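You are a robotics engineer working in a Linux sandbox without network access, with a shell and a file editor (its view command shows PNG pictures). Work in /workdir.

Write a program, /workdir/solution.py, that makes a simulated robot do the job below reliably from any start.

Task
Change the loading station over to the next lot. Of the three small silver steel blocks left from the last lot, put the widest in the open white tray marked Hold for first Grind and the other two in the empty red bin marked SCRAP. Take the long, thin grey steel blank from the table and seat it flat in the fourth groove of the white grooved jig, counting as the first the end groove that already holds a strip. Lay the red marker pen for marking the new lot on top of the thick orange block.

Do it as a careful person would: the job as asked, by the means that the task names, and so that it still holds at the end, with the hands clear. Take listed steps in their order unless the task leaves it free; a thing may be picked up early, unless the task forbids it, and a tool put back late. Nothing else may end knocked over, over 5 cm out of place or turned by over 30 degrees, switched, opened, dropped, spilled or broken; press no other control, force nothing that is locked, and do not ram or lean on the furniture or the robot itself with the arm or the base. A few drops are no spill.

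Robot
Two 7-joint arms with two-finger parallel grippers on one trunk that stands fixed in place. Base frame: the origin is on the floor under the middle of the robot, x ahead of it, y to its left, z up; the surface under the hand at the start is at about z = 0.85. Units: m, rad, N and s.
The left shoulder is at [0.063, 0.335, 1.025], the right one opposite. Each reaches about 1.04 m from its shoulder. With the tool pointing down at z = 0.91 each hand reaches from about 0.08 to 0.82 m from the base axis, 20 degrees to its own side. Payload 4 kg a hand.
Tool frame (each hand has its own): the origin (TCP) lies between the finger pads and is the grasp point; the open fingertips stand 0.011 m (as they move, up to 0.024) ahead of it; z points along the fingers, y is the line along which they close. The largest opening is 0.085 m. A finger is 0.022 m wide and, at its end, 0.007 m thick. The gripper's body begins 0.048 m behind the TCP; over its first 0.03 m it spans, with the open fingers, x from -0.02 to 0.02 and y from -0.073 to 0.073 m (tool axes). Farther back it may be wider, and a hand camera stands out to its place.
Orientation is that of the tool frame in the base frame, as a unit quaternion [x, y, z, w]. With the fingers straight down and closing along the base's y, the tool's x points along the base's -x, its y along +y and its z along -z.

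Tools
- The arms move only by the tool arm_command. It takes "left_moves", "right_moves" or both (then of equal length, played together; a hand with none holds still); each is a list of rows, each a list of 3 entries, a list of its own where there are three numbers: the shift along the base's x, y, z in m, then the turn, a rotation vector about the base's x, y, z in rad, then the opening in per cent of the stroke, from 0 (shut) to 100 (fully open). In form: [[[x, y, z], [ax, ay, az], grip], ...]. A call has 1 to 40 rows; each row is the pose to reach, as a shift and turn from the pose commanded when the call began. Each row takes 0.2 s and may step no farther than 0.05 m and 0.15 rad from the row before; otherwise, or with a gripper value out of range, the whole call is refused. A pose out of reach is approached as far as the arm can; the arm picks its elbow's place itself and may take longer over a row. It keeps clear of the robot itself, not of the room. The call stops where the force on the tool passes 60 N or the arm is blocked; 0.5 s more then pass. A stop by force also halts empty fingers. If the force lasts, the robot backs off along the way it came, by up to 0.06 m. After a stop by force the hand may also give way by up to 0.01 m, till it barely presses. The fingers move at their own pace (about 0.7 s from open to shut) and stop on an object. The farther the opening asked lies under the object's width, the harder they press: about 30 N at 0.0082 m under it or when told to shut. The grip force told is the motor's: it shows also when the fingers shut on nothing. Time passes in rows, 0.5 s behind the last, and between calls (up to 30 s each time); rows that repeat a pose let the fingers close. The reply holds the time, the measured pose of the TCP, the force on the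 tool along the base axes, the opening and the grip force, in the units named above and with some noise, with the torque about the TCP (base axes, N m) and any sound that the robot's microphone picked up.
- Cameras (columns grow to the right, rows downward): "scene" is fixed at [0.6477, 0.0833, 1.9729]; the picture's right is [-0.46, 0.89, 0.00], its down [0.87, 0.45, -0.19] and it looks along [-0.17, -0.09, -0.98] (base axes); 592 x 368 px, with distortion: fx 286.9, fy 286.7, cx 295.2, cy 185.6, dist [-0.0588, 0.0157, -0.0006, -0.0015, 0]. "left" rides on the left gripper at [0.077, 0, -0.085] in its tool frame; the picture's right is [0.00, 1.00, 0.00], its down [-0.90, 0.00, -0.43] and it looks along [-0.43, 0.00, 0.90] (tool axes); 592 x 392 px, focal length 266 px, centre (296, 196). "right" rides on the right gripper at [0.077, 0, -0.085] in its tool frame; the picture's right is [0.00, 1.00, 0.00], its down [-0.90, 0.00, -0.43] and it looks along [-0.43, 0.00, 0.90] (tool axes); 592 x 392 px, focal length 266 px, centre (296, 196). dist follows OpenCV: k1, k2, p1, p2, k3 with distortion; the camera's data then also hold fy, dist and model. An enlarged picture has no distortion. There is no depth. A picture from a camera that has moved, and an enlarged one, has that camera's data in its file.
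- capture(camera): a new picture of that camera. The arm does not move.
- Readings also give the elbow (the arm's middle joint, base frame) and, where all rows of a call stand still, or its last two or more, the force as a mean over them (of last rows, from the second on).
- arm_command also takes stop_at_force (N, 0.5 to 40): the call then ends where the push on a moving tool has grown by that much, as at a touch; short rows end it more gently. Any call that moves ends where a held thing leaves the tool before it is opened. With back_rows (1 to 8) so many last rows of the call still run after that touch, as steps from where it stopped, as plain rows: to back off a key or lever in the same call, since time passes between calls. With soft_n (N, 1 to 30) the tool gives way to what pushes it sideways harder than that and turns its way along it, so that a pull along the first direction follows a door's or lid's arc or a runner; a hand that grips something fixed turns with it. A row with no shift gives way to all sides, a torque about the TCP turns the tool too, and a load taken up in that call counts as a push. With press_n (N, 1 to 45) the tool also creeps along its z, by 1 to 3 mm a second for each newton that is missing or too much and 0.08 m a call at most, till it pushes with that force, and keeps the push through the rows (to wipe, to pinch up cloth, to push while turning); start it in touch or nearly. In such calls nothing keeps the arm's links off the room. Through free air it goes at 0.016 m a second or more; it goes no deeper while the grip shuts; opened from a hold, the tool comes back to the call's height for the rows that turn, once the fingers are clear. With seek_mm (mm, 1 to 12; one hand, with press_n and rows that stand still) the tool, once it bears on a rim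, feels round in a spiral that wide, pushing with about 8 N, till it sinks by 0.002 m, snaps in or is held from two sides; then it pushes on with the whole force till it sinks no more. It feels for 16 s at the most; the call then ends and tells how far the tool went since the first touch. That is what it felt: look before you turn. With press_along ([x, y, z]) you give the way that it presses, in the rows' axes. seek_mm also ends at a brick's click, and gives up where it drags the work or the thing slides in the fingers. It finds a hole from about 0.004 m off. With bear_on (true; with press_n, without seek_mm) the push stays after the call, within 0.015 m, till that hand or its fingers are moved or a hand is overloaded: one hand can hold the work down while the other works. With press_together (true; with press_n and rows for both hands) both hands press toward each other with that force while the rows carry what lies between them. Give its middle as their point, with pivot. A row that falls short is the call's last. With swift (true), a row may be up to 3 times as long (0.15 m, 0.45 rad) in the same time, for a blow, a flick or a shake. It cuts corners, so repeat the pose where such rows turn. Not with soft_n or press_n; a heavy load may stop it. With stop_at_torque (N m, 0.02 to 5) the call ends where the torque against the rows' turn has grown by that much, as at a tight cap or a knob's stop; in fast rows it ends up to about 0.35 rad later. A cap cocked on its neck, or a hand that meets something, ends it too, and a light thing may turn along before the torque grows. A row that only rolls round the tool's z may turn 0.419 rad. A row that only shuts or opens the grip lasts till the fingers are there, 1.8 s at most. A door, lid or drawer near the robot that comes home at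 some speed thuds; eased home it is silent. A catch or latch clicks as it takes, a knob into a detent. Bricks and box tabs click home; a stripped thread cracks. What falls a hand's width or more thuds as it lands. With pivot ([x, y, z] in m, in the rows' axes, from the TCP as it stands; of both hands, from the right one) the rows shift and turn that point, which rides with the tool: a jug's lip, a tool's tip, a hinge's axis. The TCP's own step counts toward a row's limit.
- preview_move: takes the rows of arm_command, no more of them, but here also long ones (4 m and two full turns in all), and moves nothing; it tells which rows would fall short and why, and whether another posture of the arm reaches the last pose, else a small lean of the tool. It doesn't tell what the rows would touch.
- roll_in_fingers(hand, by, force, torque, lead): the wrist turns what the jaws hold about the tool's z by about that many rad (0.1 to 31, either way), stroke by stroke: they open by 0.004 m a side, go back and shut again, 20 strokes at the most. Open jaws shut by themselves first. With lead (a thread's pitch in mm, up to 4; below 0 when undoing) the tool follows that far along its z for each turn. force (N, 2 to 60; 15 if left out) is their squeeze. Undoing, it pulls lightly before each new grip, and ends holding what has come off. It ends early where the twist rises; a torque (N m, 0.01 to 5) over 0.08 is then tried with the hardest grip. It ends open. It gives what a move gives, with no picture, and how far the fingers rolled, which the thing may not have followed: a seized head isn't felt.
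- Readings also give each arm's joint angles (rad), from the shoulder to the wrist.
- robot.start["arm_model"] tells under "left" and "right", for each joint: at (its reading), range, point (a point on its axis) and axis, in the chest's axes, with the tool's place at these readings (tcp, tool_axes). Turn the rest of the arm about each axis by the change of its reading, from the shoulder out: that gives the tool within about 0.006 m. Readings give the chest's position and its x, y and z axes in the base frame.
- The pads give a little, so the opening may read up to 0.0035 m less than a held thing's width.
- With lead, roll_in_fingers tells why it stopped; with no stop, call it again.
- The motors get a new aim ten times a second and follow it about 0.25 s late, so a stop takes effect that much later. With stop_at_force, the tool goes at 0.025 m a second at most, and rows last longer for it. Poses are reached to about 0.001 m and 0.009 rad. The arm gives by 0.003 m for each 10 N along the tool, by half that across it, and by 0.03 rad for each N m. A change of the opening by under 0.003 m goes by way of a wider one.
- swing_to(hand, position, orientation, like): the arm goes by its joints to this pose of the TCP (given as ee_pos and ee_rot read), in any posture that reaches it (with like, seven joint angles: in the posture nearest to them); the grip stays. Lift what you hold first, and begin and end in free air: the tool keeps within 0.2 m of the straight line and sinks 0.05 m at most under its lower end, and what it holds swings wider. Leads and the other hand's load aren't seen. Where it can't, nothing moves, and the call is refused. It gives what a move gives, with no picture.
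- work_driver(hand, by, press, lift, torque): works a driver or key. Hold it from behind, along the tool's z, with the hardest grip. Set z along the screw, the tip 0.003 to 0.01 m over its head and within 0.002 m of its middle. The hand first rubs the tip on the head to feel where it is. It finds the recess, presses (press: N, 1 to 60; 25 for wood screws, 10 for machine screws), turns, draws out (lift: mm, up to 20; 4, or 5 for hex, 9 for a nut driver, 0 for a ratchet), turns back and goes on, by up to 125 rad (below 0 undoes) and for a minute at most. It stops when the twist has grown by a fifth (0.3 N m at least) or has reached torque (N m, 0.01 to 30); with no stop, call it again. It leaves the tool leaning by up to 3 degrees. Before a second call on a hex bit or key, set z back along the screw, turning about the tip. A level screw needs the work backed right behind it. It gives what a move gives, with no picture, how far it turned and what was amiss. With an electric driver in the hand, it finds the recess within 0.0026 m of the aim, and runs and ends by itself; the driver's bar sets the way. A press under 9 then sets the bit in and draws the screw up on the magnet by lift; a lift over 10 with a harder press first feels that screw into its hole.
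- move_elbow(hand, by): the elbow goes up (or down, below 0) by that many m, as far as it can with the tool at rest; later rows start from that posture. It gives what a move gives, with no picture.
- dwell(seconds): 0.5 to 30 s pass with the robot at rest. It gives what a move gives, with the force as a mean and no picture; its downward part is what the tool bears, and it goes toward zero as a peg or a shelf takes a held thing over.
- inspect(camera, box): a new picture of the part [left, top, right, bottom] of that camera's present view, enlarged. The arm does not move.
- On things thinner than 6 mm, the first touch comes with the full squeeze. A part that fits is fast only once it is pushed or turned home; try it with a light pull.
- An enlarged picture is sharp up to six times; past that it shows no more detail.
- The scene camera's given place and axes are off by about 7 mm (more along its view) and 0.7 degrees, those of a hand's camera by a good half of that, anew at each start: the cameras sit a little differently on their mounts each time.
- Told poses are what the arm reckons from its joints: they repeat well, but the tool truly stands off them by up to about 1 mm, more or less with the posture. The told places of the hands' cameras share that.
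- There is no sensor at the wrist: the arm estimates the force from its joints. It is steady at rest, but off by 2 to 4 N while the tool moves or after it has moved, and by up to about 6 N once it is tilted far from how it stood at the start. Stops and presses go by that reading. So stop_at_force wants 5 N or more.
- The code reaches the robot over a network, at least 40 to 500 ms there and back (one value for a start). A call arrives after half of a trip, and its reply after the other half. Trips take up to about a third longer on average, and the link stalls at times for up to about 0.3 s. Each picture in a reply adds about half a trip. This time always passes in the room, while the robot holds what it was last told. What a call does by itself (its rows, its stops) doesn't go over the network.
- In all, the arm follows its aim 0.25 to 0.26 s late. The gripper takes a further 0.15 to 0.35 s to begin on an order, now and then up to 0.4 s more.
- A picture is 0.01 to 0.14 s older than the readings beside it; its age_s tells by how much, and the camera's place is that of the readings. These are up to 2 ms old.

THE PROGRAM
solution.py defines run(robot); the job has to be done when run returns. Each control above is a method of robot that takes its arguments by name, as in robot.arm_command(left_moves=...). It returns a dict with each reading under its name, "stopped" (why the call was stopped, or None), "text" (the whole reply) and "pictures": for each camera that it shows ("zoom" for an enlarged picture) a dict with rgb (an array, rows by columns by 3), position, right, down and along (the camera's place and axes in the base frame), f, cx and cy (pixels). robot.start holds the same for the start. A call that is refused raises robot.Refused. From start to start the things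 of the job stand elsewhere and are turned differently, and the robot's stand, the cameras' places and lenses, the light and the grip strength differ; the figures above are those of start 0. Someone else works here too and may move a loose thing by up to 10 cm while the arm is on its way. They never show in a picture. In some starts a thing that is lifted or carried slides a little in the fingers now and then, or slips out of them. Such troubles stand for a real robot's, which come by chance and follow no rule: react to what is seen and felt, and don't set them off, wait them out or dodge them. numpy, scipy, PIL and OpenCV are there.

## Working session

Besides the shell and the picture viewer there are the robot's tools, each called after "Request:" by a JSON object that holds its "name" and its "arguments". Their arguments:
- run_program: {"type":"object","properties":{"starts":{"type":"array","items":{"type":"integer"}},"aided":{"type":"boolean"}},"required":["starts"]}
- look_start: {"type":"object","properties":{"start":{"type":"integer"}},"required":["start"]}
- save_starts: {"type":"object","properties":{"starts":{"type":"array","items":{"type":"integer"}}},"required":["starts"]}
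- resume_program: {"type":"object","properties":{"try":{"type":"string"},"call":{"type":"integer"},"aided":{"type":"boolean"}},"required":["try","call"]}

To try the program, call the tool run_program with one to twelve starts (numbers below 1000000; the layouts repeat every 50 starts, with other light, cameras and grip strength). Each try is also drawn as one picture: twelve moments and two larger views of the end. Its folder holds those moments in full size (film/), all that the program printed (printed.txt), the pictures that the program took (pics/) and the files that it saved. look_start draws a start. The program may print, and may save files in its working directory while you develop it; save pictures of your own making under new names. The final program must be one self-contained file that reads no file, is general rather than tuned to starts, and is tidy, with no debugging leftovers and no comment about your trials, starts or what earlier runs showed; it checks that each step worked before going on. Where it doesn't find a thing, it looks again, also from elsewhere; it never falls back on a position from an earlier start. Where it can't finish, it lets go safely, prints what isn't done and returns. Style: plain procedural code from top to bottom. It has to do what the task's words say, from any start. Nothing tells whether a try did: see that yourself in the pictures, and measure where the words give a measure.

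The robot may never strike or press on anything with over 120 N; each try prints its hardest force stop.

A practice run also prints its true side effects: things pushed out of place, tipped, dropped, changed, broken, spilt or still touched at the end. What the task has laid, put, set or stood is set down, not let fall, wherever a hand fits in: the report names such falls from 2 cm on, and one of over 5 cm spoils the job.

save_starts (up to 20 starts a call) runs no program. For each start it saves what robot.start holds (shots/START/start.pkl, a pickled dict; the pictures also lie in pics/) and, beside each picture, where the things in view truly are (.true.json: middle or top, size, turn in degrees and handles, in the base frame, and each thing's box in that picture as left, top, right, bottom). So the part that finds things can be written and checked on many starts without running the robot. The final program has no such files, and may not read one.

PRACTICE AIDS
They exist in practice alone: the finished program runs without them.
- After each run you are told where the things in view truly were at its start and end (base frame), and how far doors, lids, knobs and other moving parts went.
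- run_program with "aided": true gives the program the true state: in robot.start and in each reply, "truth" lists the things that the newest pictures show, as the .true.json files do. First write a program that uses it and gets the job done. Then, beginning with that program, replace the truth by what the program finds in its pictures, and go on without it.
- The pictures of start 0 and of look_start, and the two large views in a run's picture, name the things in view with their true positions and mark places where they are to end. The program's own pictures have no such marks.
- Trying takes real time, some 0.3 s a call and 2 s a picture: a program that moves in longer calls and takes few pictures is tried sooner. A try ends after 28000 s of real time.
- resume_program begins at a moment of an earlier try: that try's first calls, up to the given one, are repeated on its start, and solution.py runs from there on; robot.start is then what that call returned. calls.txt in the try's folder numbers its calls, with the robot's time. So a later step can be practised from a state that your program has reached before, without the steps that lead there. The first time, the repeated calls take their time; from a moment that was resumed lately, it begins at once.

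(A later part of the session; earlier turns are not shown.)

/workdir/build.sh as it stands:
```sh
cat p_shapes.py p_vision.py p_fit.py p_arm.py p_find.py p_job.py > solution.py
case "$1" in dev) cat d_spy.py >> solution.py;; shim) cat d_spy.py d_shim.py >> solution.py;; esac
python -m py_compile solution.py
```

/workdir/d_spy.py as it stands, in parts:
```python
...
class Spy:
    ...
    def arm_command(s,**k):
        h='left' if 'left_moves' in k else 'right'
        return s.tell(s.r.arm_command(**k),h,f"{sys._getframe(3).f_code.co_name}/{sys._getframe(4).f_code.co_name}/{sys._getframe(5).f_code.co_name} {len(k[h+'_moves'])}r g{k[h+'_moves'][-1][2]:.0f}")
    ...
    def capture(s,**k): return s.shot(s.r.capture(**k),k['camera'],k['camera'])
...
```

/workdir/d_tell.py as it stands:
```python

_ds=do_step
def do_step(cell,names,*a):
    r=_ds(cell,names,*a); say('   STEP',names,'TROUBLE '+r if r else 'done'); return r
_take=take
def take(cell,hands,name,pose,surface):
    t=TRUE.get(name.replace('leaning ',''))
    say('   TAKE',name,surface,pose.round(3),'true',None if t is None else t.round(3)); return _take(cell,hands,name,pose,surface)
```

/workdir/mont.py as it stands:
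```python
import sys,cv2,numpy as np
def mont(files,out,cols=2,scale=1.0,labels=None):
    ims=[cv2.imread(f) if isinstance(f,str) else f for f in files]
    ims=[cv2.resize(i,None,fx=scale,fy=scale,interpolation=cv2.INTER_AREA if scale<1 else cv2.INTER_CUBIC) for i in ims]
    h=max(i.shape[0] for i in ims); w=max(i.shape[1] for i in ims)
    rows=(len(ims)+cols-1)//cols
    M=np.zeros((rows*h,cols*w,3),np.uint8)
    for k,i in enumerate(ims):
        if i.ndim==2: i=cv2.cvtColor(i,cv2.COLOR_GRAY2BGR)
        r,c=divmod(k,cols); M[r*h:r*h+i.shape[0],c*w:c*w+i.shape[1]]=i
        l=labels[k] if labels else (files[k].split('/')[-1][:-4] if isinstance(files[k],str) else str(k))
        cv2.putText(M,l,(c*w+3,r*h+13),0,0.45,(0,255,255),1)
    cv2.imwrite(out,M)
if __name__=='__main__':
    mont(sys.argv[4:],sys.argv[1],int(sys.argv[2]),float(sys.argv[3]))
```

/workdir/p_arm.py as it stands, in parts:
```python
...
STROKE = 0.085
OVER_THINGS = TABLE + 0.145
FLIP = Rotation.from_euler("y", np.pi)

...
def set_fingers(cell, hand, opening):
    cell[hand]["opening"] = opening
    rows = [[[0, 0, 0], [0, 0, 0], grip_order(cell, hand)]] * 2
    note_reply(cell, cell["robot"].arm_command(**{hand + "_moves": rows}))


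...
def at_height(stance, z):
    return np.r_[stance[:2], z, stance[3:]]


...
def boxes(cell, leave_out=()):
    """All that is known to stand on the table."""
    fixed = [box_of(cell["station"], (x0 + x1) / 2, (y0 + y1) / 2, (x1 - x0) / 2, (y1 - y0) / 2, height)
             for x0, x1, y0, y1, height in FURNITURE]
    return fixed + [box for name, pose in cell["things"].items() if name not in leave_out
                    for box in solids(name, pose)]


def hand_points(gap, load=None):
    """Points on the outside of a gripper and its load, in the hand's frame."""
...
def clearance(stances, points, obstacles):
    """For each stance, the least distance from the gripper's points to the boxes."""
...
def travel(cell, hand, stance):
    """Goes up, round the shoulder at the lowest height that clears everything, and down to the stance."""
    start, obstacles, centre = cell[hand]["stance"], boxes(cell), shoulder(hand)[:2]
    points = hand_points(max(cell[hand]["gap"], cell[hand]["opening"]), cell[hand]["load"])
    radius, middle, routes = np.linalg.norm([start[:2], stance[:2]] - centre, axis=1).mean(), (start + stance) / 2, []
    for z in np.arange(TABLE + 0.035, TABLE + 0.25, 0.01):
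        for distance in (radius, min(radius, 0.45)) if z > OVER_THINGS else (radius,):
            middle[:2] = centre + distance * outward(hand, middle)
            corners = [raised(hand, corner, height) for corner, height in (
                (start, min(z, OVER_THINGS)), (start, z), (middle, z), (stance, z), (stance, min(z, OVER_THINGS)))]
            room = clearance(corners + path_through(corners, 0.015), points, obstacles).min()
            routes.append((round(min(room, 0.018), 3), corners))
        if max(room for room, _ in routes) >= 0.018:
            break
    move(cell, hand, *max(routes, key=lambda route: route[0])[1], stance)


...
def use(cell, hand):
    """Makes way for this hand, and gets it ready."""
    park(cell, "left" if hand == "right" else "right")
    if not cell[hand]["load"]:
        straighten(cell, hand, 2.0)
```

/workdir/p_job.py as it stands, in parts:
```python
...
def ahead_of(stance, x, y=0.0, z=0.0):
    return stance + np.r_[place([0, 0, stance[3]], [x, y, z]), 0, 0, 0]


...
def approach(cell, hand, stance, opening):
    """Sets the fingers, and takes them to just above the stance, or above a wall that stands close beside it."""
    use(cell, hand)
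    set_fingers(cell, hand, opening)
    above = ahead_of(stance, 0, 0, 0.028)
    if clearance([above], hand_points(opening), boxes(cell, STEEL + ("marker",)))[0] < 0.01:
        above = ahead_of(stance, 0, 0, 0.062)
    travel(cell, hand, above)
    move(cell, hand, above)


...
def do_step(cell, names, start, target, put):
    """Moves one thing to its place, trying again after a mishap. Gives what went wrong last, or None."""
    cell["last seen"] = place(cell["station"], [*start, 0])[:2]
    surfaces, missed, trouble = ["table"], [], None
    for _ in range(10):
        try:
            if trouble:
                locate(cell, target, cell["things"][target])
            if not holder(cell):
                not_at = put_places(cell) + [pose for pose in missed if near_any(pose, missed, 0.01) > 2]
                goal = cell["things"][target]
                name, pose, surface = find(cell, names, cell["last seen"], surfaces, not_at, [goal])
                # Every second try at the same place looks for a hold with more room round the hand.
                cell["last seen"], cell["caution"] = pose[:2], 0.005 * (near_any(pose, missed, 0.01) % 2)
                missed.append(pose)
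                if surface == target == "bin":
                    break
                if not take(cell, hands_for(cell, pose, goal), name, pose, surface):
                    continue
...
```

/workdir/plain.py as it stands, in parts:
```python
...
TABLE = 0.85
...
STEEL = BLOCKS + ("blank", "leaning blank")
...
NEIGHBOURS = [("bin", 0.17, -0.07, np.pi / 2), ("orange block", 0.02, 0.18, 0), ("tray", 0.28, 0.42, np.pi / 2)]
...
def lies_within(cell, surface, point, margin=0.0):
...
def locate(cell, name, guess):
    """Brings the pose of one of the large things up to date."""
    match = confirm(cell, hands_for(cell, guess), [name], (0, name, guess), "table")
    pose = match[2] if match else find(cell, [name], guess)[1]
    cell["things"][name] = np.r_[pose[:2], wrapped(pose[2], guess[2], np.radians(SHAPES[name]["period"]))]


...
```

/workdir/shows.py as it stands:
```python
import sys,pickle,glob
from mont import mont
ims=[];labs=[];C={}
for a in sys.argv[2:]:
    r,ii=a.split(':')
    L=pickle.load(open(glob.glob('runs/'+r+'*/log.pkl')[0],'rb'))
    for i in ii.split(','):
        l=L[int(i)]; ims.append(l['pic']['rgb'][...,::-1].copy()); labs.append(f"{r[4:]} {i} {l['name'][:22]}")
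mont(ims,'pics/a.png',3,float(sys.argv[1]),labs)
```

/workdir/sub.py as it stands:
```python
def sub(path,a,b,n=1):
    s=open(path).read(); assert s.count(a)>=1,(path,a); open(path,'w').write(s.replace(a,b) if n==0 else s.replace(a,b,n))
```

```bash
cd /workdir; sed -n 32,44p runs/065_start6044/say.txt | cut -c1-230; python shows.py 1 065_start6044:15,16,17,18,19,22
```

```text
#27 72.2 r move/travel/park 17r g100 [0.3809, -0.6486, 1.084] F [0.3, -0.2, 0.1] gap 0.0851 0.1 j [-0.7, 0.3, 0.2, 1.3, -0.0, 1.5, 2.4] 
#28 76.0 l move/travel/go_over 16r g100 [0.7477, 0.1915, 1.0299] F [0.2, 0.6, -0.4] gap 0.0851 0.1 j [0.4, 0.8, 0.5, 0.8, -0.4, 1.3, -0.0] 
#29 PIC 15 left look_closely:['tray']
   seen ['tray'] on table 0.5s: 0.92 tray [0.815, 0.196, 1.257] err 0.5,1.2mm -0.0deg | 0.51 tray [0.832, 0.25, 1.259] err -55.9,1.1mm 0.1deg | 0.49 tray [0.796, 0.137, 1.253] err 62.3,1.3mm -0.2deg
#30 78.2 l move/travel/go_over 4r g100 [0.7472, 0.2129, 1.0302] F [0.1, -0.2, -1.4] gap 0.0851 0.0 j [0.4, 0.8, 0.5, 0.8, -0.4, 1.3, 0.3] 
#31 PIC 16 left look_closely:['tray']
   seen ['tray'] on table 0.5s: 0.89 tray [0.816, 0.197, 1.256] err -0.2,1.5mm -0.1deg | 0.58 tray [0.842, 0.142, 2.827] err 43.6,43.4mm 90.0deg | 0.45 tray [0.761, 0.168, 2.827] err 43.5,-41.2mm 90.0deg
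#32 84.3 l move/travel/go_over 24r g100 [0.5959, 0.1249, 1.0544] F [0.3, 0.5, 1.2] gap 0.0851 0.1 j [0.3, 0.7, -0.0, 0.9, 0.0, 1.6, 2.8] 
#33 PIC 17 left find:['block 20']
   seen ['marker'] on table 1.1s: 0.45 marker [0.729, -0.078, 0.717] err 164.3,-385.9mm 1.1deg | 0.41 marker [0.709, 0.231, 1.692] err 347.5,-136.4mm 57.0deg | 0.39 marker [0.714, 0.194, 4.727] err 327.6,-168.3mm 50.8deg
   seen ['block 20'] on table 2.1s: 0.73 block 20 [0.652, 0.156, 0.585] err -0.3,1.1mm -0.5deg | 0.53 block 5 [0.642, 0.164, 0.6] err -68.7,-465.1mm 65.4deg | 0.40 block 5 [0.641, 0.138, 2.152] err -81.5,-441.6mm -25.7deg
#34 89.7 l move/travel/go_over 6r g100 [0.6525, 0.1567, 0.983] F [0.4, -1.2, 1.3] gap 0.0851 0.0 j [0.3, 0.8, 0.1, 0.8, -0.1, 1.5, 2.3] 
#35 PIC 18 left look_closely:['block 20']
```

View /workdir/pics/a.png

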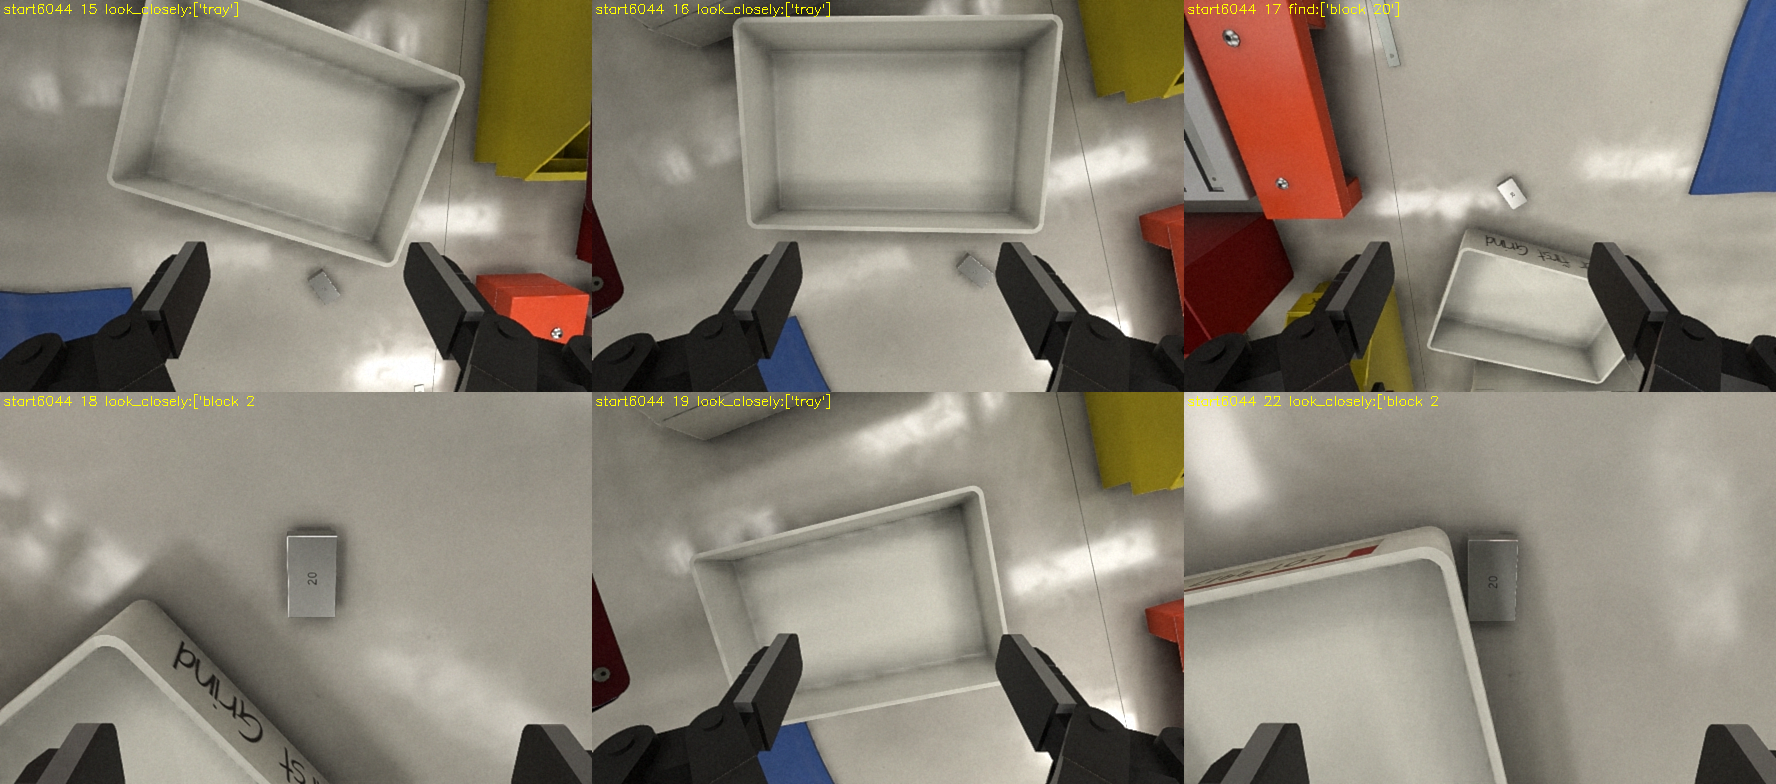

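```bash
cd /workdir; grep -H "MOVED \(tray\|bin\|orange\|jig\)" runs/*/say.txt | sed 's/  */ /g' | cut -c1-150; cat > solution.py <<'E'
import numpy as np
from scipy.spatial.transform import Rotation
def show(r,tag):
    out=[]
    for t in r.get('truth') or []:
        if t['name'] in('parts tray','gauge block') and t['centre'][1]>0.05 and t['centre'][1]<0.35: out.append((t['name'][:5],np.round(t['centre'],3).tolist(),t['yaw'],t.get('tilt')))
    print(tag,r['clock'],r['left_ee_pos'],r['left_contact_force'],r['left_finger_gap'],out)
def run(robot):
    show(robot.start,'start')
    show(robot.capture(camera='scene'),'cap')
    for k in range(6):
        r=robot.arm_command(left_moves=[[[0,0,0],[0,0,s*0.125*(i+1)],55] for s in [1] for i in range(2)])
        show(robot.capture(camera='scene'),'turn')
    for k in range(8):
        r=robot.arm_command(left_moves=[[[0,0,-0.01],[0,0,0],55]])
        show(robot.capture(camera='scene'),'down')
E
```

```text
runs/009_start0/say.txt: MOVED tray [ 0.774 0.287 -3.124] [ 1.035 0.335 -1.571]
runs/009_start0/say.txt: MOVED tray [ 1.035 0.335 -1.571] [ 0.774 0.287 -3.124]
runs/009_start0/say.txt: MOVED tray [ 0.774 0.287 -3.124] [ 0.71 -0.531 -1.606]
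runs/009_start0/say.txt: MOVED tray [ 0.71 -0.531 -1.606] [ 0.774 0.287 -3.124]
runs/009_start0/say.txt: MOVED tray [ 0.774 0.287 -3.124] [ 0.71 -0.531 -1.606]
runs/009_start0/say.txt: MOVED tray [ 0.71 -0.531 -1.606] [ 0.774 0.287 -3.124]
runs/009_start1/say.txt: MOVED tray [ 0.824 0.232 -1.571] [ 1.035 0.285 -1.571]
runs/009_start3/say.txt: MOVED tray [ 0.674 0.332 -1.571] [ 0.885 0.385 -1.571]
runs/009_start3/say.txt: MOVED tray [ 0.885 0.384 -1.571] [ 0.674 0.332 -1.571]
runs/015_start0/say.txt: MOVED jig [ 0.536 -0.138 0. ] [ 0.527 -0.17 0.14 ]
runs/015_start0/say.txt: MOVED orange block [0.542 0.024 3.124] [ 0.402 -0.019 4.171]
runs/016_start0/say.txt: MOVED orange block [0.554 0.042 0. ] [0.551 0.031 3.142]
runs/018_start10/say.txt: MOVED orange block [0.459 0.041 0. ] [0.533 0.044 0.017]
runs/027_start53/say.txt: MOVED bin [ 0.596 -0.134 1.257] [ 0.587 -0.163 1.274]
runs/033_start69/say.txt: MOVED orange block [ 0.509 -0.059 0. ] [ 0.518 0.004 -0.017]
runs/033_start71/say.txt: MOVED tray [ 0.774 0.182 -1.571] [ 0.745 0.222 -1.553]
runs/033_start71/say.txt: MOVED tray [ 0.745 0.222 -1.553] [ 0.717 0.261 -1.553]
runs/033_start73/say.txt: MOVED jig [ 0.486 -0.236 0. ] [ 0.486 -0.24 0. ]
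runs/038_start121/say.txt: MOVED orange block [ 0.476 -0.038 3.229] [ 0.536 -0.009 3.246]
runs/039_start26/say.txt: MOVED orange block [ 0.509 -0.009 0. ] [ 0.506 0.005 -0.14 ]
runs/045_start119/say.txt: MOVED bin [ 0.66 -0.311 1.571] [ 0.656 -0.311 1.571]
runs/049_start1011/say.txt: MOVED tray [0.733 0.167 2.042] [0.672 0.18 2.042]
runs/050_start1010/say.txt: MOVED orange block [0.459 0.041 0. ] [ 0.518 0.058 -0.017]
runs/054_start1034/say.txt: MOVED bin [ 0.66 -0.211 1.571] [ 0.699 -0.187 1.571]
runs/063_start43/say.txt: MOVED orange block [ 0.509 -0.059 0. ] [ 0.51 -0.048 -0.07 ]
runs/063_start43/say.txt: MOVED orange block [ 0.51 -0.049 -0.07 ] [ 0.51 -0.037 -0.192]
runs/063_start43/say.txt: MOVED orange block [ 0.51 -0.037 -0.192] [ 0.511 -0.031 -0.244]
runs/065_start6044/say.txt: MOVED tray [ 0.814 0.197 -1.885] [ 0.745 0.259 -1.641]
```

Request:
{"name": "resume_program", "arguments": {"try": "065_start6044", "call": 36, "aided": true}}

```text
start 6044: the program crashed; ended at 93 s after 1 calls; force stops 0; side effects: none; picture: runs/066_start6044/film.png
truly, at the start (base frame, m): gauge block middle [0.344, -0.199, 0.854], turned 149.0 degrees; scrap bin middle [0.727, -0.287, 0.907], turned 0.0 degrees; gauge block middle [0.342, -0.337, 0.854], turned 94.0 degrees; gauge block middle [0.651, 0.157, 0.854], turned -146.0 degrees; parts tray middle [0.814, 0.197, 0.876], turned -108.0 degrees; steel blank middle [0.433, 0.026, 0.851], turned 8.0 degrees; fourth jig groove top [0.536, -0.236, 0.9], turned -90.0 degrees; marker pen middle [0.355, 0.112, 0.859], turned 40.0 degrees; stop block middle [0.559, -0.059, 0.875], turned -90.0 degrees; ground strip middle [0.536, -0.129, 0.902], turned 0.0 degrees; loading jig middle [0.536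, -0.255, 0.878], turned -90.0 degrees; plastic guide middle [0.47, -0.543, 0.86], turned -91.0 degrees
truly, at the end (base frame, m): gauge block middle [0.344, -0.199, 0.854], turned 149.0 degrees; scrap bin middle [0.727, -0.287, 0.907], turned 0.0 degrees; gauge block middle [0.342, -0.337, 0.854], turned 94.0 degrees; gauge block middle [0.651, 0.157, 0.854], turned -146.0 degrees; parts tray middle [0.814, 0.197, 0.876], turned -108.0 degrees; steel blank middle [0.433, 0.026, 0.851], turned 8.0 degrees; fourth jig groove top [0.536, -0.236, 0.9], turned -90.0 degrees; marker pen middle [0.355, 0.112, 0.859], turned 40.0 degrees; stop block middle [0.559, -0.059, 0.875], turned -90.0 degrees; plastic guide middle [0.47, -0.645, 0.86], turned -92.0 degrees; plastic spacer middle [0.456, -0.584, 0.862], turned -94.0 degrees; plastic spacer middle [0.457, -0.584, 0.86], turned -91.0 degrees; plastic spacer middle [0.466, -0.592, 0.86], turned -91.0 degrees; plastic spacer middle [0.465, -0.577, 0.86], turned -91.0 degrees; plastic spacer middle [0.46, -0.569, 0.86], turned -91.0 degrees; plastic spacer middle [0.468, -0.569, 0.862], turned -94.0 degrees
truly, parts that move: line two start button slides from 0 (shut) to 4 (open) mm: -0 at the start, -0 to -0 on the way, -0 at the end; line two direction switch turns from -45 (shut) to 45 (open) degrees: 0 at the start, 0 to 0 on the way, 0 at the end
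start 92.4 [0.652, 0.1566, 0.983] [0.8, -1.4, 1.0] 0.0471 [('gauge', [0.651, 0.157, 0.854], -146.0, 0), ('parts', [0.814, 0.197, 0.876], -108.0, 0)]
Traceback (most recent call last):
  File "solution.py", line 10, in run
    show(robot.capture(camera='scene'),'cap')
    ~~~~^^^^^^^^^^^^^^^^^^^^^^^^^^^^^^^^^^^^^
  File "solution.py", line 7, in show
    print(tag,r['clock'],r['left_ee_pos'],r['left_contact_force'],r['left_finger_gap'],out)
              ~^^^^^^^^^
KeyError: 'clock'
```

```bash
cd /workdir; cat > solution.py <<'E'
import numpy as np
def show(robot,r,tag):
    out=[]
    for t in robot.capture(camera='scene').get('truth') or []:
        if t['name'] in('parts tray','gauge block') and t['centre'][1]>0.05 and t['centre'][1]<0.35 and t['centre'][0]<0.9: out.append((t['name'][:5],np.round(t['centre'],3).tolist(),t['yaw'],t.get('tilt')))
    print(tag,r['clock'],r['left_ee_pos'],r['left_contact_force'],r['left_finger_gap'],out)
def run(robot):
    for k in range(4):
        show(robot,robot.arm_command(left_moves=[[[0,0,0],[0,0,0.125*(i+1)],55] for i in range(3)]),'turn')
    for k in range(8):
        show(robot,robot.arm_command(left_moves=[[[0,0,-0.01],[0,0,0],55]]),'down')
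E
grep -n "tray" runs/033_start71/say.txt | grep MOVED; grep -B8 -A3 "MOVED tray" runs/049_start1011/say.txt | cut -c1-150
```

```text
122:   MOVED tray [ 0.774  0.182 -1.571] [ 0.745  0.222 -1.553]
126:   MOVED tray [ 0.745  0.222 -1.553] [ 0.717  0.261 -1.553]
#34 82.9 l move/pick_up/take 1r g42 [0.561, 0.1325, 0.903] F [1.6, -1.1, 0.0] gap 0.0359 0.0 j [0.5, 0.7, 0.2, 1.4, -0.1, 1.1, 1.5] 
#35 86.2 l <genexpr>/lower/pick_up 14r g42 [0.5606, 0.1322, 0.8835] F [0.8, -0.8, 2.3] gap 0.0359 0.1 j [0.5, 0.7, 0.2, 1.4, -0.1, 1.1, 1.5] ['stopped
   TROUBLE RuntimeError('a finger came down on something')
#36 88.5 r move/travel/straighten 8r g100 [0.3332, -0.6023, 1.1236] F [0.3, -0.5, -0.9] gap 0.0853 0.0 j [0.0, 0.2, 1.0, 1.4, -0.2, 1.6, 0.2] 
#37 92.0 r SWING [0.3332, -0.6024, 1.1237] F [1.2, 0.3, -0.7] gap 0.0853 0.1 j [-0.8, 0.2, 0.0, 1.4, 0.0, 1.6, -0.0] 
#38 93.1 l move/back_off/back_off 2r g42 [0.561, 0.1324, 0.9038] F [0.2, -1.4, -1.3] gap 0.0359 0.1 j [0.5, 0.7, 0.2, 1.4, -0.1, 1.1, 1.5] 
#39 94.2 r move/travel/park 2r g100 [0.3799, -0.6505, 1.0836] F [-0.3, -0.8, -1.0] gap 0.0853 0.0 j [-0.8, 0.3, 0.0, 1.3, -0.0, 1.5, 0.0] 
#40 98.8 l move/travel/go_over 19r g100 [0.6867, 0.1577, 1.0347] F [1.4, -0.9, -2.5] gap 0.0853 0.1 j [0.5, 0.8, 0.7, 0.8, -0.5, 1.5, -0.5] 
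   MOVED tray [0.733 0.167 2.042] [0.672 0.18  2.042]
#41 PIC 18 left look_closely:['tray']
   seen ['tray'] on table 0.6s: 0.80 tray [0.672, 0.18, 2.04] err -0.2,-0.3mm -0.1deg | 0.54 tray [0.73, 0.16, 0.472] err -44.4,-42.1mm -90.0deg | 0.5
#42 100.8 l move/travel/go_over 2r g100 [0.646, 0.1669, 1.0371] F [0.6, -1.2, 0.8] gap 0.0853 0.1 j [0.5, 0.8, 0.7, 0.8, -0.5, 1.7, -0.5] 
```

Request:
{"name": "resume_program", "arguments": {"try": "065_start6044", "call": 36, "aided": true}}

```text
start 6044: the program ran to its end; ended at 106 s after 24 calls; force stops 0; side effects: tray grind is still touched; picture: runs/067_start6044/film.png
truly, at the start (base frame, m): gauge block middle [0.344, -0.199, 0.854], turned 149.0 degrees; scrap bin middle [0.727, -0.287, 0.907], turned 0.0 degrees; gauge block middle [0.342, -0.337, 0.854], turned 94.0 degrees; gauge block middle [0.651, 0.157, 0.854], turned -146.0 degrees; parts tray middle [0.814, 0.197, 0.876], turned -108.0 degrees; steel blank middle [0.433, 0.026, 0.851], turned 8.0 degrees; fourth jig groove top [0.536, -0.236, 0.9], turned -90.0 degrees; marker pen middle [0.355, 0.112, 0.859], turned 40.0 degrees; stop block middle [0.559, -0.059, 0.875], turned -90.0 degrees; ground strip middle [0.536, -0.129, 0.902], turned 0.0 degrees; loading jig middle [0.536, -0.255, 0.878], turned -90.0 degrees; plastic guide middle [0.47, -0.543, 0.86], turned -91.0 degrees
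truly, at the end (base frame, m): gauge block middle [0.344, -0.199, 0.854], turned 149.0 degrees; scrap bin middle [0.727, -0.287, 0.907], turned 0.0 degrees; gauge block middle [0.342, -0.337, 0.854], turned 94.0 degrees; gauge block middle [0.651, 0.157, 0.854], turned -146.0 degrees; parts tray middle [0.779, 0.228, 0.887], turned -107.0 degrees; steel blank middle [0.433, 0.026, 0.851], turned 8.0 degrees; fourth jig groove top [0.536, -0.236, 0.9], turned -90.0 degrees; marker pen middle [0.355, 0.112, 0.859], turned 40.0 degrees; stop block middle [0.559, -0.059, 0.875], turned -90.0 degrees; plastic guide middle [0.47, -0.645, 0.86], turned -92.0 degrees; plastic spacer middle [0.456, -0.584, 0.862], turned -94.0 degrees; plastic spacer middle [0.457, -0.584, 0.86], turned -91.0 degrees; plastic spacer middle [0.466, -0.592, 0.86], turned -91.0 degrees; plastic spacer middle [0.465, -0.577, 0.86], turned -91.0 degrees; plastic spacer middle [0.46, -0.569, 0.86], turned -91.0 degrees; plastic spacer middle [0.468, -0.569, 0.862], turned -94.0 degrees
turn 93.5 [0.6516, 0.1563, 0.9821] [0.6, 0.3, 1.2] 0.0471 [('gauge', [0.651, 0.157, 0.854], -146.0, 0), ('parts', [0.814, 0.197, 0.876], -108.0, 0)]
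turn 94.9 [0.6521, 0.1566, 0.9827] [1.9, -0.4, -0.3] 0.0471 [('gauge', [0.651, 0.157, 0.854], -146.0, 0), ('parts', [0.814, 0.197, 0.876], -108.0, 0)]
turn 96.2 [0.6516, 0.1564, 0.9825] [0.5, -0.7, 0.6] 0.0471 [('gauge', [0.651, 0.157, 0.854], -146.0, 0), ('parts', [0.814, 0.197, 0.876], -108.0, 0)]
turn 97.5 [0.6517, 0.1559, 0.9829] [0.9, 0.3, -0.3] 0.0471 [('gauge', [0.651, 0.157, 0.854], -146.0, 0), ('parts', [0.814, 0.197, 0.876], -108.0, 0)]
down 98.5 [0.6523, 0.1562, 0.9724] [1.6, -0.3, 0.4] 0.0471 [('gauge', [0.651, 0.157, 0.854], -146.0, 0), ('parts', [0.814, 0.197, 0.876], -108.0, 0)]
down 99.4 [0.6522, 0.1563, 0.9628] [-0.9, 0.7, 0.5] 0.0471 [('gauge', [0.651, 0.157, 0.854], -146.0, 0), ('parts', [0.796, 0.238, 0.876], -108.0, 0)]
down 100.3 [0.6519, 0.1559, 0.9522] [2.2, -1.0, 0.7] 0.0471 [('gauge', [0.651, 0.157, 0.854], -146.0, 0), ('parts', [0.796, 0.238, 0.876], -108.0, 0)]
down 101.4 [0.6518, 0.1559, 0.943] [1.0, -0.1, 1.9] 0.0471 [('gauge', [0.651, 0.157, 0.854], -146.0, 0), ('parts', [0.796, 0.238, 0.876], -108.0, 0)]
down 102.4 [0.6523, 0.156, 0.933] [0.8, 0.4, 0.8] 0.0471 [('gauge', [0.651, 0.157, 0.854], -146.0, 0), ('parts', [0.796, 0.238, 0.876], -108.0, 0)]
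down 103.5 [0.6521, 0.1562, 0.9234] [0.5, 0.1, 3.1] 0.0471 [('gauge', [0.651, 0.157, 0.854], -146.0, 0), ('parts', [0.796, 0.238, 0.876], -108.0, 0)]
down 104.4 [0.6554, 0.1581, 0.9212] [1.8, 1.0, 10.7] 0.0488 [('gauge', [0.651, 0.157, 0.854], -146.0, 0), ('parts', [0.796, 0.238, 0.876], -108.0, 0)]
down 105.5 [0.6531, 0.158, 0.9077] [3.3, 0.7, 7.0] 0.0503 [('gauge', [0.651, 0.157, 0.854], -146.0, 0), ('parts', [0.78, 0.229, 0.89], -107.0, 10)]
```

```bash
cd /workdir; python - <<'E'
from sub import sub
sub('p_job.py','''    """Sets the fingers, and takes them to just above the stance, or above a wall that stands close beside it."""
    use(cell, hand)
    set_fingers(cell, hand, opening)
    above = ahead_of(stance, 0, 0, 0.028)
    if clearance([above], hand_points(opening), boxes(cell, STEEL + ("marker",)))[0] < 0.01:
        above = ahead_of(stance, 0, 0, 0.062)
    travel(cell, hand, above)
''','''    """Sets the fingers, and takes them over the stance, higher than the tray, the jig and the orange block are."""
    above = at_height(stance, max(stance[2] + 0.028, OVER_LOW_THINGS))
    use(cell, hand)
    set_fingers(cell, hand, opening)
    travel(cell, hand, above)
''')
sub('p_arm.py','OVER_THINGS = TABLE + 0.145\n','OVER_LOW_THINGS = TABLE + 0.065\nOVER_THINGS = TABLE + 0.145\n')
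sub('p_arm.py','np.arange(TABLE + 0.035, TABLE + 0.25, 0.01)','np.arange(OVER_LOW_THINGS, TABLE + 0.25, 0.01)')
sub('p_job.py','''            if trouble:
                locate(cell, target, cell["things"][target])
''','''            if trouble:
                nearby = [name for name, *_ in NEIGHBOURS if missed and lies_within(cell, name, missed[-1], -0.12)]
                for name in sorted({target, *nearby}):
                    locate(cell, name, cell["things"][name])
''')
E
awk 'length>120' p_*.py; ./build.sh dev; cat d_tell.py >> solution.py; mkdir -p old/v14; cp p_*.py old/v14/
```

```text
(no output)
```

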